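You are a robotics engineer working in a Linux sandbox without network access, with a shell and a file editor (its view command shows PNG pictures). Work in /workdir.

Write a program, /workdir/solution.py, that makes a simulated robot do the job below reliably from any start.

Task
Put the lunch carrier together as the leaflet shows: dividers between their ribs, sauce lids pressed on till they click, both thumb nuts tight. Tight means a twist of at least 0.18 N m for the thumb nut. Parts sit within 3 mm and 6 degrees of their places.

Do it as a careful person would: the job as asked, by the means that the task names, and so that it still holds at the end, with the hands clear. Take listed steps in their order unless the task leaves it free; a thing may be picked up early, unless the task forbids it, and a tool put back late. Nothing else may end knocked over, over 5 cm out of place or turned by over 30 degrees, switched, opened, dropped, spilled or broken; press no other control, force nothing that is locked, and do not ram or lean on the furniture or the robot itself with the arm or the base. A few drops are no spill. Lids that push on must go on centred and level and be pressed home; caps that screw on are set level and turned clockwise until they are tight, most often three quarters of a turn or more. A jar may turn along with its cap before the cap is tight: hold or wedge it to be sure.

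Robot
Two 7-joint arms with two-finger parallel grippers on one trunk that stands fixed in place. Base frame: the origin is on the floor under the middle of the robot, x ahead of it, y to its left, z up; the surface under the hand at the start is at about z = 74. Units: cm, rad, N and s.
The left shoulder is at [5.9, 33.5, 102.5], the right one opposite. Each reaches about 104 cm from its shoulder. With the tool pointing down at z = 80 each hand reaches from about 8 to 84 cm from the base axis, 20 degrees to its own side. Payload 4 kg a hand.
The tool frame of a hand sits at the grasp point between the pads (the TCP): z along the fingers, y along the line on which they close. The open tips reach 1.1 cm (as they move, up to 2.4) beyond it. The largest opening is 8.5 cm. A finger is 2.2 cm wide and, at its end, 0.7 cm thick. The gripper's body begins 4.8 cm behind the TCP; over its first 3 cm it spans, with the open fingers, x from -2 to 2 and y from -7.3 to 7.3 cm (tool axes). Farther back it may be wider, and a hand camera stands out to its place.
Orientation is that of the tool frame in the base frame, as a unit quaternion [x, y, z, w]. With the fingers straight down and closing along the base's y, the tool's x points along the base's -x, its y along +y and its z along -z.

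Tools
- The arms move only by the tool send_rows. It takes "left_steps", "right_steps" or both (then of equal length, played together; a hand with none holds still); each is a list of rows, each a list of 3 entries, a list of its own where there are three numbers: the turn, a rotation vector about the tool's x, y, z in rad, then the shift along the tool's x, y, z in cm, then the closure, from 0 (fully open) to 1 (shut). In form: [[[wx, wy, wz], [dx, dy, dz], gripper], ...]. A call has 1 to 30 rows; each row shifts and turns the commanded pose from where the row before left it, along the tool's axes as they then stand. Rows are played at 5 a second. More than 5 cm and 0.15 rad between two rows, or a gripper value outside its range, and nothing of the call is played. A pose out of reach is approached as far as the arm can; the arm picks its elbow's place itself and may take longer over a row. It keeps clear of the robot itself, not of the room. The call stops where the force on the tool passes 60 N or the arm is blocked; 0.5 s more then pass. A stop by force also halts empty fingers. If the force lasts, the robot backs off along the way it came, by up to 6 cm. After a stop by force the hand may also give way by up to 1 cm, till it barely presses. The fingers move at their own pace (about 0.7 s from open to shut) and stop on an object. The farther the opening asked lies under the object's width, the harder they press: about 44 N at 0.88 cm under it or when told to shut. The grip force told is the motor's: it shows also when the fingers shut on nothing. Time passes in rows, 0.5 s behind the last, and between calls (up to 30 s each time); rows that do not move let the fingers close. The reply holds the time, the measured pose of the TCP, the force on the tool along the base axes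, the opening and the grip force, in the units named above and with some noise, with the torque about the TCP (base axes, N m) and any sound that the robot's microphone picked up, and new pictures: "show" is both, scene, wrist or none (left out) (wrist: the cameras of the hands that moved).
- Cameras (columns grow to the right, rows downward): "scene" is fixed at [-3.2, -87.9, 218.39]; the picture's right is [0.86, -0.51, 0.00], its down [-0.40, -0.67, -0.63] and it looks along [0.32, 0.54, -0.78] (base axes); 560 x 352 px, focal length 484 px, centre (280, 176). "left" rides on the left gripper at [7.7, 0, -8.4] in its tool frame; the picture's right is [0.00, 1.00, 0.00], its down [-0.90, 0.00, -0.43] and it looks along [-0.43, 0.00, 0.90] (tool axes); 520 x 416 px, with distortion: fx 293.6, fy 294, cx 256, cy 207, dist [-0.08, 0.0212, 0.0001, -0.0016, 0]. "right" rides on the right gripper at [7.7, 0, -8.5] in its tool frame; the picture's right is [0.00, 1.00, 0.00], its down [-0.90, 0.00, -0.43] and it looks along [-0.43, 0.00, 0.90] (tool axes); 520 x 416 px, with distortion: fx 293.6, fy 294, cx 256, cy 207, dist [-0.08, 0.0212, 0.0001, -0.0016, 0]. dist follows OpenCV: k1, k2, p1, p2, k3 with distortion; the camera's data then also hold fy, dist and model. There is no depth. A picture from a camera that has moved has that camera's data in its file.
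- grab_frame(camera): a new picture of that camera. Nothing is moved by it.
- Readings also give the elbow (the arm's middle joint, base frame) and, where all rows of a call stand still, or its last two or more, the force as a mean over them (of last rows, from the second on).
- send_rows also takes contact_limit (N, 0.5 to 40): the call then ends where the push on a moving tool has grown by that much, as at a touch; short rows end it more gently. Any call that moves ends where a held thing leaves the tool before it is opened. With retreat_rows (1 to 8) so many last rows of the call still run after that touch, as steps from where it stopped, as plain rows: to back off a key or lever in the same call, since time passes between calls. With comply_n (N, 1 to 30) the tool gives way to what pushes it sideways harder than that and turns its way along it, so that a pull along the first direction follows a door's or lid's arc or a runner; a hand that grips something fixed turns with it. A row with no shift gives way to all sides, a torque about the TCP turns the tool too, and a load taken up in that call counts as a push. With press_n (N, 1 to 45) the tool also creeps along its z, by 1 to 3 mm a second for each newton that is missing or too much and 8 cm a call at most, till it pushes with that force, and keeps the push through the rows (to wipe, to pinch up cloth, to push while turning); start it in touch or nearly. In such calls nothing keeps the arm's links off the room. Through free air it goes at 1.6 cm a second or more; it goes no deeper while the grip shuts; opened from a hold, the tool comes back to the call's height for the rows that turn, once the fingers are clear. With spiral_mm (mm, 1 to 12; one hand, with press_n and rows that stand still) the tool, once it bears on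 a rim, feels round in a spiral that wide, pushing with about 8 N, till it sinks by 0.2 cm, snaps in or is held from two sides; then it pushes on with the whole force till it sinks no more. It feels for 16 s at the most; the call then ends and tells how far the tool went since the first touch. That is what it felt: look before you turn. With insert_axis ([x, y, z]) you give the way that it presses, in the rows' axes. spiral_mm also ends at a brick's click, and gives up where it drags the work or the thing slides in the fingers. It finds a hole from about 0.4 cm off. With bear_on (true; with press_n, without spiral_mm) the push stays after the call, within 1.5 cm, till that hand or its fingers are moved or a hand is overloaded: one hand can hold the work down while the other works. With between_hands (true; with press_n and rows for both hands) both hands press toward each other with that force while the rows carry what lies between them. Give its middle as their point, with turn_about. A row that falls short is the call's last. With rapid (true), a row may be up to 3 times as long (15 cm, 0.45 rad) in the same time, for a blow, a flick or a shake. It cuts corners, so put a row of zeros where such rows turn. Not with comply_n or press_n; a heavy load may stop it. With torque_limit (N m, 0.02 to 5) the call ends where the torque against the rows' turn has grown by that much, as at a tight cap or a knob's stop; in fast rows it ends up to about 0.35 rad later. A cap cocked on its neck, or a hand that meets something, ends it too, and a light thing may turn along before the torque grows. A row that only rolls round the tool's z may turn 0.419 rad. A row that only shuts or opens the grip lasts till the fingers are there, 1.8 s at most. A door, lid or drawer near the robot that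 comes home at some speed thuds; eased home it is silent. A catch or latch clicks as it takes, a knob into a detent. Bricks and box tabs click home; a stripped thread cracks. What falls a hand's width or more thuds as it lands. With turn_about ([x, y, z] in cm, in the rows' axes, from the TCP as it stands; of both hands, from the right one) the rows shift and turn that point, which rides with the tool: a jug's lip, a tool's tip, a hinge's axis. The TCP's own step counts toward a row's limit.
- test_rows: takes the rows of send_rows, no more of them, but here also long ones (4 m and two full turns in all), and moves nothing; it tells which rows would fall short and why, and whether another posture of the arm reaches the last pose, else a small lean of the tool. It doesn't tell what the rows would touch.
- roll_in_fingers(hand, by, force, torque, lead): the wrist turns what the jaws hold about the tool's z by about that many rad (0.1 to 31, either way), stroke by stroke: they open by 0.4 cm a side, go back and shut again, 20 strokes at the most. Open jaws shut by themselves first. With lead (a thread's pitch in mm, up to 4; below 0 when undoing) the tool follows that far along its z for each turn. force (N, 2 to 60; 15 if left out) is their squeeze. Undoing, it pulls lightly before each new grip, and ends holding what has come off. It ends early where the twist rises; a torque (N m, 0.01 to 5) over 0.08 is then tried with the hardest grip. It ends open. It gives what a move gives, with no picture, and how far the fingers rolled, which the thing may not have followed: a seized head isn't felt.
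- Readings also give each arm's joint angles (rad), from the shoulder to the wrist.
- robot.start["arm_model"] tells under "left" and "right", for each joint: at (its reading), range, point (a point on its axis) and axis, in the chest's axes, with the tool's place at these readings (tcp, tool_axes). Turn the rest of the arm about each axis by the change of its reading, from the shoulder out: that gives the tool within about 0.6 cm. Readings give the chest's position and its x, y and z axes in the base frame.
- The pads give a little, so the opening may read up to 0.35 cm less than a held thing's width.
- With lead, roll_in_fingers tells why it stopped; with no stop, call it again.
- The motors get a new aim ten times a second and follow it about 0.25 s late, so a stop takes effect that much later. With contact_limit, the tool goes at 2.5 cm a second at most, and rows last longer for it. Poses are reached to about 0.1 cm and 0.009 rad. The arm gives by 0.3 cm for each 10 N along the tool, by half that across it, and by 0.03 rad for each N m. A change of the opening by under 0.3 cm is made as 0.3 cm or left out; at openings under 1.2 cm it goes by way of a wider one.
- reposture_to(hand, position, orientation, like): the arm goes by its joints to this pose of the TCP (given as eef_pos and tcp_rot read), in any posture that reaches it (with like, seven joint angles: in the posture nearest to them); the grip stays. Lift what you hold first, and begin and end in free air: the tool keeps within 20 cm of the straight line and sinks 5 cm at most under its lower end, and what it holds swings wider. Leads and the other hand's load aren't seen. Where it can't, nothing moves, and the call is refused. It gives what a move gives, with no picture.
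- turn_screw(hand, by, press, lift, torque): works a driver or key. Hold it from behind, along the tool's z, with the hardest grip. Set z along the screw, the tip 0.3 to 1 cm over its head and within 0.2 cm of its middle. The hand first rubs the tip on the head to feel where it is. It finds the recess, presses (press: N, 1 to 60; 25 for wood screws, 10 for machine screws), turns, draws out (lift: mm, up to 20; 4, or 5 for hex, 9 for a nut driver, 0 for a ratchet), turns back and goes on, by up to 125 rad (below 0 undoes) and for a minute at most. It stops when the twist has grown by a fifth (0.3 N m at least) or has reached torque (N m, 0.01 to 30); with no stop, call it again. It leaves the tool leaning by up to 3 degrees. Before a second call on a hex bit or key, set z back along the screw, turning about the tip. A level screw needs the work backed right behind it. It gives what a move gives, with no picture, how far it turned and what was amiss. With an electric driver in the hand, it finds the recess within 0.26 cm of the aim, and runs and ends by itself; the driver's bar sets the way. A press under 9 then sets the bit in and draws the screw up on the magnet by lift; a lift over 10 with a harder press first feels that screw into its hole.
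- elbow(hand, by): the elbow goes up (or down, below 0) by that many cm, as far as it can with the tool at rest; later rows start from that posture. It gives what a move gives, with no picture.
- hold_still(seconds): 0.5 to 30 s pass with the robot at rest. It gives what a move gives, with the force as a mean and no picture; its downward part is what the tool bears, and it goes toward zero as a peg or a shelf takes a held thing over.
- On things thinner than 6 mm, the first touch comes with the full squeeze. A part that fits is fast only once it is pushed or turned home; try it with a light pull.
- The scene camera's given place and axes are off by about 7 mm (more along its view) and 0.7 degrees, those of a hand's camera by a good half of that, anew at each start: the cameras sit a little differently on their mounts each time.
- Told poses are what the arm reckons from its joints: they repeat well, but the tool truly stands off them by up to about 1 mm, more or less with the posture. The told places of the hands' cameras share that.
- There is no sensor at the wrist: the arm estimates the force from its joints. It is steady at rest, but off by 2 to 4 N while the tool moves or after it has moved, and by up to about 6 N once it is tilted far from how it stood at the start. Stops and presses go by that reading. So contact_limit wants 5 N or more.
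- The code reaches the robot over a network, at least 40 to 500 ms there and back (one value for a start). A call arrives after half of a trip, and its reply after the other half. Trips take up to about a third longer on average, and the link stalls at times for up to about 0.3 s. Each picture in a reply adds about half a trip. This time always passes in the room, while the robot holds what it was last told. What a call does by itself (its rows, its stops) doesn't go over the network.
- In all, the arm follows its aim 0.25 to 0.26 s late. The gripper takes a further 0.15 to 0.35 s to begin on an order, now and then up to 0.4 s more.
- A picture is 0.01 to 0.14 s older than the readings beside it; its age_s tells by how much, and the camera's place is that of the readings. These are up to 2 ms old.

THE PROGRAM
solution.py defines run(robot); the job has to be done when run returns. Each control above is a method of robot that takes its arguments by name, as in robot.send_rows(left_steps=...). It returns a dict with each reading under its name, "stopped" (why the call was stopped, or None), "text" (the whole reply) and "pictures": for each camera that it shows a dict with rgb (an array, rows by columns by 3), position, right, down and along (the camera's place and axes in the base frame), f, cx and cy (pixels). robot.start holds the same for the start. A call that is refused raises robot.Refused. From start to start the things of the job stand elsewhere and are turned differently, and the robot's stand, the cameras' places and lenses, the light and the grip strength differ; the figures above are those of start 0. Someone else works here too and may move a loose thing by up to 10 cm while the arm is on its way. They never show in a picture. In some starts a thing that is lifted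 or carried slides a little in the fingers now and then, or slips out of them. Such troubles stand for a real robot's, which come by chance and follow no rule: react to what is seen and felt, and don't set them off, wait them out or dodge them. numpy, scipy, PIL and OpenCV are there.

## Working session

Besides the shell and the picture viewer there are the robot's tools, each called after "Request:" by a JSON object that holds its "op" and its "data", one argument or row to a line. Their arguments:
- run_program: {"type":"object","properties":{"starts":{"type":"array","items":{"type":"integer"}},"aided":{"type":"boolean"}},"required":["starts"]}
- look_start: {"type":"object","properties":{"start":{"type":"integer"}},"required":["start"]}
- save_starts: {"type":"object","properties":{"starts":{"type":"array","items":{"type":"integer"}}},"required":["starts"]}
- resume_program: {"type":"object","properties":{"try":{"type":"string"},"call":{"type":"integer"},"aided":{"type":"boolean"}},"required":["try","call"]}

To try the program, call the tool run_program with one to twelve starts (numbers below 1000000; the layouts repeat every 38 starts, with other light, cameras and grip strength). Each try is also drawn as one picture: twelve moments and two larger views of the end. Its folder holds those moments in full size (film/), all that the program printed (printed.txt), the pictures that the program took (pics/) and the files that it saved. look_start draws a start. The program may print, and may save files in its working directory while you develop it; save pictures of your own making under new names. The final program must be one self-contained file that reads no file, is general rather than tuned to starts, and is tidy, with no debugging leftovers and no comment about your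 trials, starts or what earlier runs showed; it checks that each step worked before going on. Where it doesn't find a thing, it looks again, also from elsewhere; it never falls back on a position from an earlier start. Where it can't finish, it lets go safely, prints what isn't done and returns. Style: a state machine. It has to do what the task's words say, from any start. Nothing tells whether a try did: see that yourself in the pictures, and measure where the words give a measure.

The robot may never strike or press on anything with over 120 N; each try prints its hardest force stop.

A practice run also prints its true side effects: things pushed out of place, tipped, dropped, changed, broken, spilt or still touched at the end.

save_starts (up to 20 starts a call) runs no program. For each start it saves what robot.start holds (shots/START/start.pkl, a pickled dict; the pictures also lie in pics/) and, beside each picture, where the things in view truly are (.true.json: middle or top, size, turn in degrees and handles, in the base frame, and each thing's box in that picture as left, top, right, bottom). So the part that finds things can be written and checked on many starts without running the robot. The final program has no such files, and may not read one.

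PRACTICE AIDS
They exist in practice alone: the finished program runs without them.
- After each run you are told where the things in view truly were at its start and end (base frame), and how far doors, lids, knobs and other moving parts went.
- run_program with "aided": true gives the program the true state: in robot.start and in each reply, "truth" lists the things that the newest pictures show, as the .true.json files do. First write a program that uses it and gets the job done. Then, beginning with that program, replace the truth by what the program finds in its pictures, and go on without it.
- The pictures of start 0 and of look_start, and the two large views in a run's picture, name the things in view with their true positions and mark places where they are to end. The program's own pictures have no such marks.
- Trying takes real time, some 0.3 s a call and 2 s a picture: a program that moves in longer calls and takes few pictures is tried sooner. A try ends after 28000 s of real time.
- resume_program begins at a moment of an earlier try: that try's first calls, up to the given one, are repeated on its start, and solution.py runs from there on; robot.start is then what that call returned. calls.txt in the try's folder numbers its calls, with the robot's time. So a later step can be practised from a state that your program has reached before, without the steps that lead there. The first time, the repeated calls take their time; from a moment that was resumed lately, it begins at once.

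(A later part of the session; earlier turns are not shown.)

```bash
cd /workdir; cat src/e_find.py
```

```text
# ---------------------------------------------------------------- finding parts

class Stack:
    """The edges of several views, carried onto level planes in a box of space and averaged there.

    An edge that truly lies in one of the planes lands on the same spot from all views.
    """
    CELL, LAYER = 0.25, 0.4

    def __init__(self, views, low, high):
        self.low = np.array(low, float)
        size = np.ceil(np.subtract(high, low)[:2]).astype(int)
        heights = np.arange(low[2], high[2] + self.LAYER, self.LAYER)
        x, y = np.meshgrid(*(start + 0.375 + np.arange(count) for start, count in zip(low, size)), indexing="ij")
        self.field = np.zeros((len(heights), *(4 * size), 2), np.float32)
        for layer, z in zip(self.field, heights):
            points, count = np.stack([x, y, 0 * x + z], -1), 0.5
            for view in views:
                seen = view.shows(points.reshape(-1, 3)).reshape(x.shape)
                if seen.any():
                    pixel = view.project(points)
                    flow = [unit(view.project(points + 0.01 * axis) - pixel) for axis in (X, Y)]
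                    seen, pixel, along_x, along_y = (cv2.resize(a.astype(np.float32), None, fx=4, fy=4)
                                                     for a in (seen, pixel, *flow))
                    layer += self.carried(sample(view.field(1.5), pixel), along_x, along_y) * seen[..., None]
                    count = count + seen[..., None]
            layer /= count

    @staticmethod
    def carried(field, along_x, along_y):
        """Doubled edge normals of the picture as doubled normals in the plane."""
        power, angle = cv2.cartToPolar(field[..., 0], field[..., 1])
        cos, sin = np.cos(angle / 2), np.sin(angle / 2)
        x, y = (along[..., 0] * cos + along[..., 1] * sin for along in (along_x, along_y))
        return np.stack([x * x - y * y, 2 * x * y], -1) * (np.minimum(power, 1) / (x * x + y * y + 1e-6))[..., None]

    def peaks(self, shape, turns, floors, count):
        """The likeliest poses of a shape that has one of the turns and rests on one of the floors."""
        margin, (layers, rows, columns, _) = 40, self.field.shape
        padded = np.pad(np.moveaxis(self.field, 3, 0), ((0, 0), (0, 0), (margin, margin), (margin, margin)))
        best, choice, poses = np.full((rows, columns), -1, np.float32), np.zeros((rows, columns), int), []
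        for turn in turns:
            point, _, visible = outline(shape, turn.T @ UP * 200)
            point, tangent = point @ turn.T, shape.tangent @ turn.T
            usable = np.flatnonzero(visible & (np.abs(tangent[:, 2]) < 0.75) & (np.linalg.norm(point, axis=1) < 9.5))
            usable = usable[::len(usable) // 70 + 1]
            normals = -doubled(unit(tangent[usable, :2])).astype(np.float32)
            for floor in floors:
                T = pose(UP * (floor - shape.lowest(turn)), turn)
                cells = np.rint((point[usable] + UP * (T[2, 3] - self.low[2])) / (self.CELL, self.CELL, self.LAYER))
                score = np.zeros((rows, columns), np.float32)
                for (i, j, k), (a, b) in zip(cells.astype(int) + (margin, margin, 0), normals):
                    window = padded[:, min(max(k, 0), layers - 1), i:i + rows, j:j + columns]
                    score += a * window[0] + b * window[1]
                score /= len(usable) + 4
                choice[score > best] = len(poses)
                best = np.maximum(best, score)
                poses.append(T)
        tops = np.argwhere(best == cv2.dilate(best, np.ones((11, 11), np.uint8)))
        tops = sorted(tops, key=lambda cell: -best[tuple(cell)])[:count]
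        self.scores = [best[tuple(cell)] for cell in tops]  #dbg
        return [moved(poses[choice[tuple(cell)]], (*(self.low[:2] + cell * self.CELL), 0)) for cell in tops]


def colour_of(views, shape, T, others=()):
    """The Lab colour of the skin where the views meet it most squarely, clear of reflections."""
    points, outward = apply(T, shape.skin), unit(shape.skin - shape.box.mean(0)) @ T[:3, :3].T
    colours, facing = [np.array([[50.0, 0.0, 0.0]])], [[-1.0]]
    for view in views:
        seen = view.shows(points, [(shape, T), *others])
        colours.append(sample(view.lab, view.project(points)[None])[0][seen])
        facing.append((unit(view.place[:3, 3] - points) * outward).sum(1)[seen])
    facing = np.hstack(facing)
    return np.median(np.vstack(colours)[facing >= np.percentile(facing, 70)], axis=0)


def hue(colour):
    return math.atan2(colour[2], colour[1]) / DEG


def colour_suits(kind, colour):
    chroma = math.hypot(*colour[1:])
    if kind == "divider":
        return chroma > 20 and 94 < hue(colour) < 160
    if kind in ("cup", "cap"):
        return chroma > 30 and 30 < hue(colour) < 98
    return kind != "nut" or (colour[0] < 40 and chroma < 14)


def polish(views, shape, T, others):
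    """A fit from a rough pose."""
    near = [view for view in views if view.shows(apply(T, shape.skin)).any()]
    starts = [moved(T, turn=UP * angle * DEG) for angle in (-3, 0, 3)]
    T = search(near, shape, starts, grid((0.4, 0.4, 0.6), 0.2), 1.5, others)
    widths = (4, 3, 2, 1.5, 1.2)
    fit = Fit(near, shape, T, (1, 1, 0.15, 0.1), others, widths=widths)
    if tilt_of(T) < 3 * DEG < tilt_of(fit.T):
        flat = Fit(near, shape, T, (1, 1, 0.005, 0.1), others, widths=widths)
        return flat if flat.support() > fit.support() - 0.03 else fit
    return fit


ROUND = ("lid", "cup", "cap", "nut")


def spins(kind, step):
    """The turns about its own axis that a part of this kind can be told apart by."""
    return [np.eye(3)] if kind in ROUND else [rot(UP * angle * DEG) for angle in np.arange(0, 180, step)]


def leanings(most):
    """Turns that lean a part to any side, by up to so many degrees."""
    leans = [(lean * DEG, math.ceil(1 + 24 * math.sin(lean * DEG))) for lean in range(0, most + 1, 15)]
    return [rot(heading(2 * math.pi * k / count) * lean) for lean, count in leans for k in range(count)]


def stances(kind):
    """The ways a part may stand.  A cup with its foot on a board's edge leans far."""
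    return leanings(15) if kind == "cup" else spins(kind, 4)


def attitudes(kind):
    """All the ways a fallen part may lie."""
    if kind in ("divider", "bar"):
        return [spin @ rot(Y * pitch * DEG) @ rot(X * roll * DEG) for spin in spins(kind, 5)
                for pitch in (-20, -8, 0, 8, 20) for roll in (-90, -65, -35, 0, 35, 65, 90)]
    return leanings(180)


# ---------------------------------------------------------------- what is known of the table

STOCK = dict(frame=1, pot=3, lid=3, bar=1, divider=2, cup=2, cap=2, nut=2)
LARGE = ("frame", "pot", "lid")
TABLE, BOARD = 74.0, 0.8
SUSPICION = (-0.8, -0.5, 0.8, 0.9), (0.3, 0.12, 0.12, 0.0)
AREA = np.array([(36.0, -52.0, TABLE), (92.0, 78.0, TABLE + 7)])


class Part:
    def __init__(self, kind, T, tint=None):
        self.kind, self.shape, self.T, self.tint = kind, SHAPES[kind], T, tint
        self.colour, self.built, self.lost, self.fallen, self.pressed = None, False, False, False, False
        self.blocked = []  # poses of the tool at which the fingers could not get round it

    @property
    def middle(self):
        return apply(self.T, self.shape.box.mean(0))

    def __str__(self):
        return f"{self.colour} {self.kind}" if self.colour else self.kind


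class Scene:
    """The parts with their poses, and where the table is flat."""

    def __init__(self):
        self.parts, self.rough, self.hull, self.back = [], None, None, AREA[1, 0]

    def of(self, kind):
        return [part for part in self.parts if part.kind == kind]

    def near(self, T, *without):
        return [(p.shape, p.T) for p in self.parts if p not in without and not p.lost and apart(p.T, T) < 22]

    def obstacles(self, *without):
        return Obstacles([(p.shape, p.T) for p in self.parts if p not in without], self.back)

    def candidates(self, views, poses, kind, count, *without):
        """New parts of this kind at the first of the rough poses that suit it, each with its support."""
        found, known = [], [p for p in self.parts if p not in without and not p.lost]
        for T in poses:
            part, others = Part(kind, T), self.near(T, *without)
            if len(found) < count and not any(self.same_place(part, other) for other in known) \
                    and colour_suits(kind, colour_of(views, part.shape, T, others)):
                if kind == "pot" and tilt_of(T) > 0:
                    starts = [T @ pose(matrix=spin) for spin in spins(kind, 4)]
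                    T = search(views, part.shape, starts, grid((0.3, 0.3, 0.3), 0.3), 2.0, others, ["ear"])
                fit = polish(views, part.shape, T, others)
                found.append((fit.support(), Part(kind, fit.T, colour_of(views, part.shape, fit.T, others))))
        log("    candidates", kind, [f"{s:.2f} {desc(p.T)}" for s, p in sorted(found, key=lambda e: -e[0])[:4]])  #dbg
        return [(support, part) for support, part in found if colour_suits(kind, part.tint)
                and not any(self.same_place(part, other) for other in known)]

    def standing(self, views, stack, kind, count, *without):
        """The candidates on the table and on the boards.  The leaflet at the back has pictures of small parts."""
        found = []
        for floor in (TABLE, TABLE + BOARD):
            poses = stack.peaks(SHAPES[kind], stances(kind), [floor], 40)
            poses = [T for T in poses if kind in LARGE or T[0, 3] < self.back + 4]
            found += self.candidates(views, poses, kind, count, *without)
        return sorted(found, key=lambda entry: -entry[0])

    @staticmethod
    def same_place(part, other):
        if other.kind in ("pot", "frame") and part.kind in ("divider", "cup", "cap", "nut"):
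            return False
        offset = part.middle - other.middle
        return math.hypot(*offset[:2]) < 1.6 and abs(offset[2]) < (1.2 if other.built else 3)

    def take_stock(self, views, kinds, least):
        """Finds the parts of these kinds anew, all over the table."""
        self.parts, stack = [], Stack(views, *AREA)
        for kind in kinds:
            for support, part in self.standing(views, stack, kind, STOCK[kind] + 2):
                if support > least and len(self.of(kind)) < STOCK[kind] \
                        and not any(self.same_place(part, other) for other in self.parts):
                    self.parts.append(part)
            self.back = max((apply(part.T, part.shape.balls)[:, 0].max() for part in self.parts), default=0) + 2
        power = np.linalg.norm(stack.field[:3], axis=3).max(0)
        self.rough = (power > 0.38).astype(np.uint8)

    def missing(self):
        return [kind for kind, count in STOCK.items() if len(self.of(kind)) < count]

    def settle_stock(self):
        """Names the parts by their colours, and takes the ground among them for the work."""
        *pale, red = sorted(self.of("pot"), key=lambda part: part.tint[1])
        blue, white = sorted(pale, key=lambda part: part.tint[0] + part.tint[2])
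        blue.colour, white.colour, red.colour = "blue", "white", "red"
        for kind in ("cup", "cap"):
            orange, yellow = sorted(self.of(kind), key=lambda part: hue(part.tint))
            orange.colour, yellow.colour = "orange", "yellow"
        self.hull = cv2.convexHull(np.float32([part.T[:2, 3] for part in self.parts]))
        for part in self.parts:
            if part.kind in ROUND or part.kind == "frame":
                own = cv2.convexHull(self.cells(apply(part.T, part.shape.balls))[::-1].T.astype(np.int32))
                cv2.fillConvexPoly(self.rough, own, 0)
                cv2.polylines(self.rough, [own], True, 0, round(2.0 / Stack.CELL))
        _, labels, stats, _ = cv2.connectedComponentsWithStats(self.rough)
        self.rough[np.hypot(stats[:, 2], stats[:, 3])[labels] * Stack.CELL < 7] = 0

    @staticmethod
    def cells(points):
        return np.rint((points - AREA[0])[..., :2] / Stack.CELL).astype(int).T

    def flat_spots(self, shape, yaws):
        """Poses at which the shape would stand on flat ground, each with its room from any step."""
        room = cv2.distanceTransform(1 - self.rough, cv2.DIST_L2, 5) * Stack.CELL
        foot = shape.balls[shape.balls[:, 2] < 1.7]
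        for x, y in itertools.product(*(np.arange(low + 9, high - 9) for low, high in AREA.T[:2])):
            centre = room[tuple(self.cells(np.array([x, y, 0])))]
            if centre > shape.box[1, 1] and cv2.pointPolygonTest(self.hull, (x, y), True) > -1:
                for T in (level(x, y, TABLE, yaw) for yaw in yaws):
                    if room[tuple(self.cells(apply(T, foot)))].min() > 0.5:
                        yield T, centre

    def refit(self, part, views, reach, spread, *without):
        """Fits a part near where it is thought to be, and moves it there if the pictures bear that out."""
        others = self.near(part.T, part, *without)
        angles = [0] if part.kind in ROUND else np.arange(-3, 3.1, 1.5) * reach * DEG
        starts = [moved(part.T, turn=UP * angle) for angle in angles]
        T = search(views, part.shape, starts, grid((reach, reach, 0), reach / 8), 1.5, others)
        fit = Fit(views, part.shape, T, spread, others, prior=part.T)
        log("  refit", part, desc(fit.T), "moved", (fit.T - part.T)[:3, 3], "sup", fit.support(), len(fit.trust), fit.doubt[:3])  #dbg
        show(views, part.shape, fit.T, others)  #dbg
        if fit.support() > SEEN:
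            part.T, part.lost = fit.T, False
        return fit

    def carry_along(self, before, after, *without):
        """Moves all that is built as one of its parts has moved on the table."""
        change = level(*after[:2, 3], 0, yaw_of(after)) @ inv(level(*before[:2, 3], 0, yaw_of(before)))
        for part in self.parts:
            if part.built and part not in without:
                part.T = change @ part.T

    def review(self, views, *without):
        """Notes which of the loose parts in view are no longer at their places, and looks for them."""
        gone = []
        for part in self.parts:
            if not (part.built or part in without):
                others = self.near(part.T, part, *without)
                skin = apply(part.T, part.shape.skin)
                clear = [view for view in views if view.shows(skin, others).mean() > 0.85]
                if clear and Fit(clear, part.shape, part.T, (0.3, 0.3, 0.03, 0.03), others).support() < SEEN:
                    gone.append(part)
        for part in gone:
            log("  gone", part, desc(part.T))  #dbg
            part.lost = True
        for part in gone:
            self.locate(part, views, 14, False)

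    def locate(self, part, views, reach, fallen):
        """Searches for a loose part round where it last was.  True if it is found."""
        low, high = part.T[:3, 3] - reach - 6, part.T[:3, 3] + reach + 6
        stack = Stack(views, (*low[:2], TABLE), (*high[:2], TABLE + (26 if fallen else 7)))
        found = self.standing(views, stack, part.kind, 3, part)
        if fallen:
            tiers = [p for p in self.parts if p.built and p.kind in ("pot", "lid")]
            top = max(tiers, key=lambda p: p.T[2, 3], default=None)
            floors = {TABLE, TABLE + BOARD, *(top.T[2, 3] + np.array([POT_FLOOR, top.shape.box[1, 2]]) if top else ())}
            poses = stack.peaks(part.shape, attitudes(part.kind), sorted(floors), 12)
            found += self.candidates(views, poses, part.kind, 5, part)
        # A part that lies on its side or upside down has to be borne out better than one that stands.
        for support, new in sorted(found, key=lambda entry: np.interp(entry[1].T[2, 2], *SUSPICION) - entry[0]):
            alike = min(self.of(part.kind), key=lambda p: np.linalg.norm((p.tint - new.tint) * (0.3, 1, 1)))
            if support > FOUND and (alike is part or not part.colour):
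                part.T, part.lost = new.T, False
                log("  located", part, desc(part.T), support)  #dbg
                show(views, part.shape, part.T, self.near(part.T, part))  #dbg
                return True
        return False

    def locate_carrier(self, views, *without):
        """Searches for the carrier by its topmost large part, then for its rods.  True if it is found."""
        frame = self.of("frame")[0]
        top = max((p for p in self.parts if p.built and p.shape.box[1, 0] > 5), key=lambda p: p.T[2, 3])
        stack = Stack(views, top.T[:3, 3] - (20, 20, 0), top.T[:3, 3] + (20, 20, 6))
        fits = [polish(views, top.shape, T, []) for T in stack.peaks(top.shape, spins(top.kind, 4), [top.T[2, 3]], 3)]
        fits = [fit for fit in fits if fit.support() > CLEAR and abs(fit.T[2, 3] - top.T[2, 3]) < 0.4]
        if not fits:
            return False
        found = max(fits, key=Fit.support).T
        turn = 0.0 if top.kind in ROUND else wrap(yaw_of(found) - yaw_of(top.T), math.pi)
        self.carry_along(top.T, level(*found[:3, 3], yaw_of(top.T) + turn))
        if top.kind != "bar":
            starts = [moved(frame.T, turn=UP * angle * DEG) for angle in np.arange(-90, 90, 1.5)]
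            others = [(p.shape, p.T) for p in self.parts if p.built and p is not frame]
            self.carry_along(frame.T, search(views, frame.shape, starts, grid((0.2, 0.2, 0), 0.1), 1.5, others))
        log("  carrier", desc(frame.T))  #dbg
        return True
```

```bash
cd /workdir; cat src/f_arm.py
```

```text
# ---------------------------------------------------------------- the hand's bulk

DOWN = np.diag([-1.0, 1.0, -1.0])
FULL_GAP = 8.5


def tool_pose(position, yaw, lean=0.0):
    """A tool pointing down, its camera toward the robot at yaw 0.  A lean raises the camera."""
    return pose(position, rot(UP * yaw) @ DOWN @ rot(Y * lean))


def hand_boxes(gap):
    """Lower and upper corners of boxes in the tool frame that enclose one half (y > 0) of the hand."""
    tip, half = tip_reach(gap), gap / 2
    spans = np.array([
        (-1.1, 1.1, half, half + 0.7, tip - 3.75, tip),
        (-0.8, 0.8, half, half + 1.35, tip - 3.75, tip - 0.6),
        (-1.4, 1.4, half, half + 2.5, tip - 5.4, tip - 3.4),
        (-2.0, 2.0, half, half + 3.2, -4.8, tip - 4.9),
        (-2.0, 2.0, -1.0, max(6.4, half + 3.1), -9.0, -4.6),
        (-3.2, 3.2, -1.0, 4.3, -10.0, -7.4),
        (6.3, 9.6, -1.0, 1.2, -11.7, -8.55),
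        (5.8, 6.6, -1.0, 0.5, -13.0, -10.4),
        (4.8, 5.8, -1.0, 0.5, -13.0, -10.7),
        (3.4, 4.8, -1.0, 0.5, -13.0, -11.15),
        (-5.35, -3.4, -1.0, 1.6, -12.1, -8.3),
        (3.5, 6.9, -1.0, 4.5, -16.5, -14.15)])
    return spans[:, 0::2], spans[:, 1::2]


def box_distance(points, low, high):
    beyond = np.maximum(low - points, points - high)
    return np.linalg.norm(np.maximum(beyond, 0), axis=-1) + np.minimum(beyond.max(-1), 0)


def box_corners(low, high):
    """The corners of the hand's boxes on both of its sides, as an array of corners by boxes."""
    corners = np.array([np.where(pick, high, low) for pick in np.ndindex(2, 2, 2)])
    return np.vstack([corners, corners * (1, -1, 1)])


class Obstacles:
    """The parts as clouds of small balls, the table, and the leaflet that leans behind them."""

    def __init__(self, items, back):
        self.balls = np.vstack([apply(T, shape.balls) for shape, T in items] + [np.zeros((0, 3))])
        self.radii = np.hstack([shape.radii for shape, _ in items] + [np.zeros(0)])
        self.back = back

    def with_hand(self, tools, gap):
        """Adds the other hand in each of these poses."""
        corners = box_corners(*hand_boxes(gap)).reshape(-1, 3)
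        points = np.vstack([corners, np.outer(np.arange(-35, -10, 2.5), UP)])
        radii = np.where(np.arange(len(points)) < len(corners), 0.3, 4.7)
        self.balls = np.vstack([self.balls, *(apply(tool, points) for tool in tools)])
        self.radii = np.hstack([self.radii, *(radii for _ in tools)])
        return self

    def clearance(self, tool, gap, load=None):
        """The least distance of the hand, and of a (shape, pose in the hand) load, from anything."""
        low, high = hand_boxes(gap)
        x, _, z = apply(tool, box_corners(low, high)).T
        over_table = z.min(1) - TABLE - np.where(np.arange(len(z)) < 2, -1.0, BOARD)
        least = min((self.back + 0.35 * (z - TABLE) - x).min(), over_table.min())
        near = np.linalg.norm(self.balls[:, :2] - tool[:2, 3], axis=1) < 22
        if near.any():
            local, radii = apply(inv(tool), self.balls[near]), self.radii[near]
            folded = np.column_stack([local[:, 0], np.abs(local[:, 1]), local[:, 2]])
            radial = np.linalg.norm(local[:, :2], axis=1)
            distance = box_distance(folded[:, None], low, high).min(1)
            for radius, z in ((3.6, -10.0), (4.7, -14.2)):
                distance = np.minimum(distance, np.maximum(radial - radius, local[:, 2] - z))
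            if load:
                distance = np.minimum(distance, box_distance(apply(inv(load[1]), local), *load[0].box))
            least = min(least, (distance - radii).min())
        return float(least)


# ---------------------------------------------------------------- moving an arm

class Setback(Exception):
    """A step did not go as it should."""


class Arm:
    """One arm: its latest readings, where it can go, and straight moves made of rows."""
    STRETCH, WRIST = 73.0, 31.0

    def __init__(self, robot, name):
        self.robot, self.name, self.side = robot, name, 1 if name == "left" else -1
        chest = pose(robot.start["chest position"], np.transpose(robot.start["chest axes"]))
        self.shoulder = apply(chest, (5.9, 33.5 * self.side, 0.0))
        self.camera = Camera(robot.start["pictures"][name])
        self.parking = tool_pose((40, 46 * self.side, 106), self.side * 60 * DEG)
        self.asked, self.heard = FULL_GAP, ""
        self.read(robot.start)

    def read(self, reply):
        self.reply, self.stopped = reply, reply.get("stopped")
        turn = Rotation.from_quat(reply[self.name + "_tcp_rot"]).as_matrix()
        self.tool = pose(reply[self.name + "_eef_pos"], turn)
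        self.gap = max(0.0, reply[self.name + "_finger_gap"])
        self.squeeze = reply[self.name + "_grasp_force"]
        self.force = np.array(reply[self.name + "_wrist_force"])
        self.torque = np.array(reply[self.name + "_ft_torque"])
        self.heard += str(reply.get("heard") or "")

    def span(self, T):
        """From the shoulder to the wrist."""
        return T[:3, 3] - self.WRIST * T[:3, 2] - self.shoulder

    def azimuth(self, T):
        span = self.span(T)
        return math.atan2(span[1], span[0])

    def attitude(self, T):
        """The tool's swing away from straight down, and its yaw as the last joint counts it."""
        axis = np.cross(-UP, T[:3, 2])
        swing = unit(axis) * math.atan2(np.linalg.norm(axis), -T[2, 2])
        middle = self.azimuth(T) + self.side * 165 * DEG
        return swing, middle + wrap(yaw_of(rot(-swing) @ T[:3, :3] @ DOWN) - middle)

    def reaches(self, T, spare=0.0):
        span, wound = self.span(T), self.side * (self.attitude(T)[1] - self.azimuth(T))
        length = np.linalg.norm(span)
        if not (30 < length < self.STRETCH - spare and 8 * DEG < wound < 320 * DEG):
            return False
        bend = math.acos((length ** 2 + 31.4 ** 2 - 42.1 ** 2) / (2 * 31.4 * length))
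        rise = math.asin(span[2] / length) - 0.8 * bend
        forearm = heading(self.azimuth(T)) * math.cos(rise) + UP * math.sin(rise)
        return forearm @ T[:3, 2] > math.cos(112 * DEG)

    def drawn_in(self, T):
        """T, brought toward the shoulder at the same height if it lies too far out."""
        span = self.span(T)
        excess = np.linalg.norm(span[:2]) - math.sqrt(max((self.STRETCH - 0.3) ** 2 - span[2] ** 2, 400))
        return moved(T, -heading(self.azimuth(T)) * max(excess, 0.0))

    def between(self, A, B, shares):
        """Poses on the way from A to B that keep the last joint inside its range."""
        (swing_a, yaw_a), (swing_b, yaw_b) = self.attitude(A), self.attitude(B)
        return [pose(A[:3, 3] + s * (B - A)[:3, 3],
                     rot(swing_a + s * (swing_b - swing_a)) @ rot(UP * (yaw_a + s * (yaw_b - yaw_a))) @ DOWN)
                for s in shares]

    def effort(self, A, B, shift, turn):
        """How many steps of the given size lead from A to B."""
        (swing_a, yaw_a), (swing_b, yaw_b) = self.attitude(A), self.attitude(B)
        angle = math.hypot(np.linalg.norm(swing_b - swing_a), yaw_b - yaw_a)
        return max(np.linalg.norm((B - A)[:3, 3]) / shift, angle / turn)

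    def rows(self, targets, pace):
        """Rows from the present pose through the targets, easing in and out of each."""
        rows, start = [], self.tool
        for target in targets:
            effort = self.effort(start, target, pace, 0.125)
            steps = np.ones(max(1, math.ceil(effort)))
            if effort * pace > 3:
                steps = np.hstack([0.25, 0.6, steps[1:], 0.6, 0.25])
            poses = [start] + self.between(start, target, np.cumsum(steps) / steps.sum())
            for A, B in zip(poses, poses[1:]):
                step = inv(A) @ B
                rows.append([rotvec(step).tolist(), step[:3, 3].tolist(), self.closure])
            start = target
        return rows

    def rest(self, count=1):
        return [[[0.0] * 3, [0.0] * 3, self.closure]] * count

    def roll(self, angle, step):
        """Rows that turn the tool about its own axis."""
        count = max(1, math.ceil(abs(angle) / step))
        return [[[0.0, 0.0, angle / count], [0.0] * 3, self.closure]] * count

    def regrip(self, opening, angle, advance=0.0):
        """Rows that open the fingers, turn and advance the tool along its own axis and shut them again."""
        self.asked = opening
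        rows = self.rest() + self.roll(angle, 0.33) + [[[0.0] * 3, [0.0, 0.0, advance], self.closure]]
        self.asked = 0.0
        return rows + self.rest()

    def send(self, rows, show=None, **options):
        """Plays the rows.  True if nothing stopped them."""
        for first in range(0, len(rows), 30):
            if show and first + 30 >= len(rows):
                options["show"] = show
            self.read(self.robot.send_rows(**{self.name + "_steps": rows[first:first + 30]}, **options))
            if "left the tool" in (self.stopped or ""):
                raise Setback("it slipped out of the fingers")
            if self.stopped:
                break
        return not self.stopped

    def is_at(self, T):
        return np.linalg.norm((self.tool - T)[:3, 3]) < 0.8 and np.linalg.norm(rotvec(inv(self.tool) @ T)) < 0.06

    def move(self, *targets, pace=4.5):
        """A move through free air."""
        for _ in range(2):
            if not self.send(self.rows(targets, pace)):
                raise Setback(f"the {self.name} hand met something on its way")
            if self.is_at(targets[-1]):
                return
            log("  short", (self.tool - targets[-1])[:3, 3], self.reply["text"][:300])  #dbg
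            targets = targets[-1:]
            if np.linalg.norm((self.tool - targets[0])[:3, 3]) > 3:
                break
        raise Setback(f"the {self.name} arm fell short")

    def feel(self, target, limit=7, pace=0.5):
        """A slow move that ends at a touch.  True if it got through."""
        for _ in range(4):
            before = self.tool
            if self.send(self.rows([target], pace), contact_limit=limit):
                return True
            if np.linalg.norm((self.tool - before)[:3, 3]) < 0.2:
                break
        return False

    def settle(self, target, tolerance=0.04):
        """Goes to the target and corrects what friction in the joints leaves over.  False at a touch."""
        for _ in range(5):
            error = (self.tool - target)[:3, 3]
            if math.hypot(*error[:2]) < tolerance and abs(error[2]) < 0.15 \
                    and np.linalg.norm(rotvec(inv(self.tool) @ target)) < 0.006:
                break
            if not self.feel(moved(target, 0.25 * error * (np.linalg.norm(error) < 0.3)), 10):
                return False
        return True

    def unwind(self, T):
        """Goes to T in the plain posture: elbow up, and the last joint as `attitude` counts it."""
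        wound = self.side * (self.attitude(T)[1] - self.azimuth(T))
        like = [-self.side * self.azimuth(T) - 0.1, 0.3, -0.4, 1.6, 0.1, 1.3, math.pi - wound]
        try:
            self.read(self.robot.reposture_to(hand=self.name, position=T[:3, 3].tolist(), like=like,
                                              orientation=Rotation.from_matrix(T[:3, :3]).as_quat().tolist()))
        except self.robot.Refused as refusal:  #dbg
            log("REFUSED", refusal)  #dbg
        except self.robot.Refused:
            pass
        self.move(T)

    @property
    def closure(self):
        return float(np.clip(1 - self.asked / FULL_GAP, 0, 1))

    def grip(self, gap):
        self.asked = gap
        self.send(self.rest(2))

    def pinch(self):
        """Shuts the fingers on something that is fixed, and gives way to where they draw the hand."""
        before = self.tool
        self.grip(0.0)
        drawn = (inv(before) @ self.tool)[1, 3]
        if abs(drawn) > 0.1:
            self.send([[[0.0] * 3, [0.0, drawn, 0.0], self.closure]] + self.rest())
        log("  pinch", drawn, self.force, self.gap)  #dbg

    @property
    def holding(self):
        return self.gap > self.asked + 0.13 and self.squeeze > 4

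    def look(self):
        """A picture from where the hand stands."""
        self.send(self.rest(), show="wrist")
        view = view_of(self.camera, self.reply["pictures"][self.name], self.tool[:3, 3], self.gap)
        self.tool = view.tool
        record(self, view)  #dbg
        return view
```

```bash
cd /workdir; cat src/g_plan.py
```

```text
# ---------------------------------------------------------------- grips, seats and ways

class Grip:
    """How a kind of part is held: its width there, the openings before and after, the places
    (x, y, z, yaw) of the finger tips on it and the tool's leans, the preferred ones first.

    The places are given in the frame `basis` of the part, and the tips go `beyond` them.
    """

    def __init__(self, width, opening, release, places, squeeze=0.0, over_floor=False,
                 leans=(0, 5, 10, 15, 22), beyond=0.0, basis=level()):
        self.width, self.opening, self.release, self.places = width, opening, release, places
        self.squeeze, self.over_floor, self.leans, self.beyond, self.basis = squeeze, over_floor, leans, beyond, basis

    def grasps(self):
        """Poses of the tool in the part's frame, each with a cost."""
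        for lean in dict.fromkeys(sign * lean for lean in self.leans for sign in (-1, 1)):
            lift = 1.1 * abs(math.sin(lean * DEG)) * self.over_floor
            for k, (x, y, z, yaw) in enumerate(self.places):
                tips = self.basis @ tool_pose((x, y, z + lift), yaw * DEG, lean * DEG)
                yield tips @ level(z=self.beyond - tip_reach(self.width)), abs(abs(lean) - self.leans[0]) / 4 + 0.3 * k


def on_wall(angle, yaw):
    return (*(5.15 * heading((90 + angle) * DEG))[:2], 3.3, angle + yaw)


ON_ITS_FACE = pose(UP * DIVIDER_TOP / 2, rot(X * 90 * DEG))
GRIPS = dict(
    frame=Grip(0.76, 3.0, 2.8, [(ROD_X, 0, 15.8, 90), (ROD_X, 0, 15.8, -90)]),
    pot=Grip(0.4, 2.6, 1.4, [on_wall(angle, yaw) for angle in (0, 20, -20) for yaw in (0, 180)]),
    divider=Grip(0.29, 1.8, 1.3, [(-1.5, 0, z, 0) for z in (1.4, 1.8, 2.2)]),
    lid=Grip(1.97, 3.8, 2.9, [(0, 0, 0.5, 0)], over_floor=True),
    cup=Grip(0.7, 1.9, 1.4, [(0, 1.63, 0.8, 0), (0, 1.63, 0.8, 180)], over_floor=True),
    cap=Grip(4.15, 5.8, 4.7, [(0.3, 0, 0.3, 0), (-0.3, 0, 0.3, 0)], squeeze=3.6, over_floor=True),
    bar=Grip(1.52, 3.6, 2.6, [(0, 0, 2.8, 0)]),
    nut=Grip(2.45, 4.4, 3.4, [(0, 0, 0.4, 0)], over_floor=True))

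# A part on its side is taken with the tool leaning one way and stood up with it leaning the other way.
# A divider that lies flat is taken by its edges and passed to the other hand.
RIGHTING = (48, 56, 38, 65, 30, 74)
SIDE_GRIPS = dict(
    pot=Grip(0.5, 2.6, 1.8, [on_wall(angle, 0) for angle in (0, 20, -20, 40, -40, 60, -60)], leans=RIGHTING),
    cup=Grip(3.96, 6.0, 5.4, [(0, 0, 1.5, 0)], squeeze=3.4, leans=RIGHTING, beyond=0.6),
    bar=Grip(6.18, 8.2, 8.2, [(0, 0, 1.9, 90)], leans=RIGHTING),
    nut=Grip(2.45, 4.4, 3.6, [(0, 0, 1.1, 0)], leans=RIGHTING, beyond=0.25),
    divider=Grip(DIVIDER_TOP, 4.4, 4.8, [(x, 0, -0.25, 0) for x in (3.2, 4.2, 2.4)], leans=(0, 6, 14),
                 basis=ON_ITS_FACE))

SWING = 50 * DEG


def flip(axis):
    """Half a turn of a divider about its length (X) or in its own plane (UP), which leaves it as it is."""
    return ON_ITS_FACE @ pose(matrix=rot(axis * math.pi)) @ inv(ON_ITS_FACE)


def turns(kind):
    """The turns about its own axis that leave a part of this kind as it is."""
    return [level(yaw=angle * DEG) for angle in range(0, 360, 15 if kind in ROUND else 180)]


class Seat:
    """Where a part is to be let go: on a base part, or on the table if there is none.

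    The part first meets its base `entry` cm higher up.  At a loose seat it is left to drop the rest.
    A part that is screwed on is turned by `swing` to either side.
    """

    def __init__(self, base, offset, entry, cost=0.0, loose=False, swing=0.0):
        self.base, self.offset, self.entry, self.cost, self.loose, self.swing = base, offset, entry, cost, loose, swing

    @property
    def goal(self):
        if self.base is None:
            return self.offset
        height = self.offset[2, 3] + self.entry
        return level(*apply(self.base.T, UP * height) - UP * height, yaw_of(self.base.T)) @ self.offset


def best_end(arm, obstacles, kind, seats, grasp, gap, start, least=0.1):
    """Cost, seat and turn for the best way to have the part at one of the seats with this grasp."""
    best = None
    for seat, turn in itertools.product(seats, turns(kind)):
        T = seat.goal @ turn
        rise = max(seat.entry + 2, TABLE + ROD_TOP + 1.5 - T[2, 3] if seat.base else 0)
        cost = seat.cost + 0.3 * arm.effort(start, T @ grasp, 100, 1.0)
        tools = [T @ level(yaw=angle) @ grasp for angle in {-seat.swing, 0.0, seat.swing}]
        if tipped(T):
            _, roll, rake = tools[0][2, :3]
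            if abs(roll) > 0.45 or rake > -0.3:
                continue
            cost += 10 * abs(roll)
        if (best and cost > best[0]) or not all(map(arm.reaches, [*tools, lifted(T, rise) @ grasp])):
            continue
        tools += [lifted(T, h) @ grasp for h in (0.7, 1.5, 3, 5, 7.5, 10, 13)]
        room = min(obstacles.clearance(tool, gap) for tool in tools)
        cost += 0.5 / min(max(room, 0.1), 2.0) + 30 * max(0.1 - room, 0)
        if room > least and (best is None or cost < best[0]):
            best = cost, seat, turn
    return best


class Task:
    """Taking one part to one of its seats, with the arm and the grasp that suit best."""

    def __init__(self, scene, arms, part, seats):
        self.part, self.seats = part, seats
        self.grip = SIDE_GRIPS[part.kind] if tipped(part.T) and part.kind in SIDE_GRIPS else GRIPS[part.kind]
        self.cost, self.arm, self.grasp = math.inf, None, None
        self.gripped, self.held, self.seat, self.turn, self.misses = None, None, None, None, 0
        obstacles, lying = scene.obstacles(part), [Seat(None, part.T, 2.0)]
        for (grasp, cost), arm in itertools.product(self.grip.grasps(), arms):
            cost += 0.05 * np.linalg.norm(part.T[:2, 3] - arm.shoulder[:2])
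            if cost > self.cost or (part.kind == "nut" and seats[0].base and grasp[2, 2] > -0.999):
                continue
            pick = best_end(arm, obstacles, part.kind, lying, grasp, self.grip.opening, arm.parking)
            if pick:
                tool = part.T @ pick[2] @ grasp
                drop = best_end(arm, obstacles, part.kind, seats, grasp, self.grip.release, tool)
                cost += pick[0] + sum(8 / (1 + np.linalg.norm(tool - T)) for T in part.blocked)
                if drop and cost + drop[0] < self.cost:
                    self.cost, self.arm, self.grasp = cost + drop[0], arm, pick[2] @ grasp

    @property
    def load(self):
        return self.part.shape, self.held

    def tool_at(self, height):
        """The tool's pose when the held part is this high over its seat."""
        return self.seat.goal @ self.turn @ level(z=height) @ inv(self.held)

    def height(self):
        """How high the held part is over its seat."""
        return (inv(self.seat.goal) @ self.arm.tool @ self.held)[2, 3]


def over_nut(arm, obstacles, nut):
    """The upright pose from which the arm can turn a nut on its rod to both sides."""
    grasp, seat = next(GRIPS["nut"].grasps())[0], Seat(None, nut.T, 0.3, swing=SWING)
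    end = best_end(arm, obstacles, "nut", [seat], grasp, GRIPS["nut"].release, arm.tool)
    if end is None:
        raise Setback("the nut cannot be reached")
    return nut.T @ end[2] @ grasp


def brace(arm, obstacles, other_hand, nut):
    """The leaning pose in which the arm can hold a nut with the most room round the hand."""
    best = None
    for yaw, lean in itertools.product(range(0, 360, 15), (-35, -25, 25, 35)):
        tool = tool_pose(nut.T[:3, 3] + UP, yaw * DEG, lean * DEG) @ level(z=1.1 - tip_reach(GRIPS["nut"].width))
        if arm.reaches(tool, 0.5) and arm.reaches(raised(tool, 5)):
            room = min(min(5 * obstacles.clearance(T, 4.0), other_hand.clearance(T, 4.0))
                       for T in (tool, raised(tool, 2.5), raised(tool, 5)))
            merit = min(room, 3.0) - 0.1 * arm.effort(arm.tool, tool, 100, 1.0)
            if room > 0.2 and (best is None or merit > best[0]):
                best = merit, tool
    if best is None:
        raise Setback("the other hand cannot hold the carrier")
    log("  brace", best[0], desc(best[1] @ pose(matrix=DOWN)))  #dbg
    return best[1]


def hang(tool, load):
    """How far the finger tips or the load reach below the TCP."""
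    if load is None:
        return 2.5
    return max(2.5, tool[2, 3] - apply(tool @ load[1], load[0].balls)[:, 2].min())


def flight(arm, obstacles, start, target, load, floor):
    """The two ends of the lowest clear level way from over the start to over the target."""
    lowest = max(start[2, 3], target[2, 3], floor + max(hang(start, load), hang(target, load)))
    for height in np.arange(lowest, lowest + 40):
        A, B = (arm.drawn_in(raised(T, height - T[2, 3])) for T in (start, target))
        way = arm.between(A, B, np.linspace(0, 1, math.ceil(arm.effort(A, B, 1.5, 0.15)) + 2))
        if all(obstacles.clearance(T, max(arm.gap, arm.asked), load) > 1.2 for T in way):
            return A, B
    raise Setback("there is no clear way")


def plumb(arm, T, over):
    """A stop between T and a pose over it that keeps the way upright as long as the arm reaches."""
    heights = [h for h in np.arange(over[2, 3] - T[2, 3], 0, -0.5) if arm.reaches(raised(T, h))]
    return [raised(T, heights[0])] if heights and apart(T, over) > 0.2 else []


def way(arm, obstacles, start, target, load, floor):
    """The stops on the way to the target: up, across and down."""
    A, B = flight(arm, obstacles, start, target, load, floor)
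    stops = [start, *plumb(arm, start, A), A, B, *plumb(arm, target, B)]
    return [T for before, T in zip(stops, stops[1:])
            if min(arm.effort(before, T, 0.3, 0.02), arm.effort(T, target, 0.3, 0.02)) > 1] + [target]


def low_way(scene, arm, part, target, load):
    """The stops for carrying a part to the carrier: low and round other things, and up only beside it."""
    obstacles, carrier, best = scene.obstacles(part), scene.of("frame")[0].T, None
    floor, radius = TABLE + 4, 9.5 + part.shape.box[1, 0]
    if apart(part.T, carrier) > radius:
        for angle in np.arange(-105, 106, 21) * DEG:
            foot = level(*(carrier[:3, 3] + radius * heading(angle))[:2], floor)
            foot = moved(target, foot[:3, 3] - (target @ load[1])[:3, 3])
            if arm.reaches(foot) and arm.reaches(raised(foot, target[2, 3] - foot[2, 3])):
                end = flight(arm, obstacles, arm.tool, foot, load, floor)[1]
                cost = end[2, 3] + 0.2 * apart(arm.tool, foot)
                if best is None or cost < best[0]:
                    best = cost, end
    if best is None or best[1][2, 3] > target[2, 3] - 3:
        return way(arm, obstacles, arm.tool, target, load, floor)
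    return way(arm, obstacles, arm.tool, best[1], load, floor) + way(arm, obstacles, best[1], target, load, floor)


def vantage(scene, arm, part, over, task=None):
    """A pose near the given one from which the camera learns the most about a part."""
    carried = [task.part] if task else []
    obstacles, others = scene.obstacles(*carried), scene.near(part.T, part, *carried)
    gap = max(arm.gap, arm.asked)

    def knowledge(tool):
        spot = Viewpoint(arm.camera, tool, gap, [(task.part.shape, tool @ task.held)] if task else [])
        J = Trace(spot, part.shape, part.T, others).motion(part.T[:3, 3] + UP * part.shape.box[1, 2])
        return J.T @ J

    known, best = knowledge(over) + np.diag([1, 1, 100, 1e4, 1e4, 10]), None
    clear = max(0.0, TABLE + ROD_TOP + 1.5 + hang(over, task and task.load) - over[2, 3]) * part.built
    for x, y, z in itertools.product((-6, -3, 0, 3, 6), (-8, -4, 0, 4, 8), (0.5, 3.5)):
        tool = arm.drawn_in(raised(over, clear + z) @ level(x, y))
        if arm.reaches(tool) and obstacles.clearance(tool, gap, task and task.load) > 1.2:
            doubt = np.diag(np.linalg.inv(known + knowledge(tool)))
            cost = (doubt @ (1, 1, 0.3, 0, 0, 40 * (part.kind not in ROUND))) * (1 + math.hypot(x, y) / 30)
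            if best is None or cost < best[0]:
                best = cost, tool
    return best[1] if best else arm.drawn_in(raised(over, clear + 3))
```

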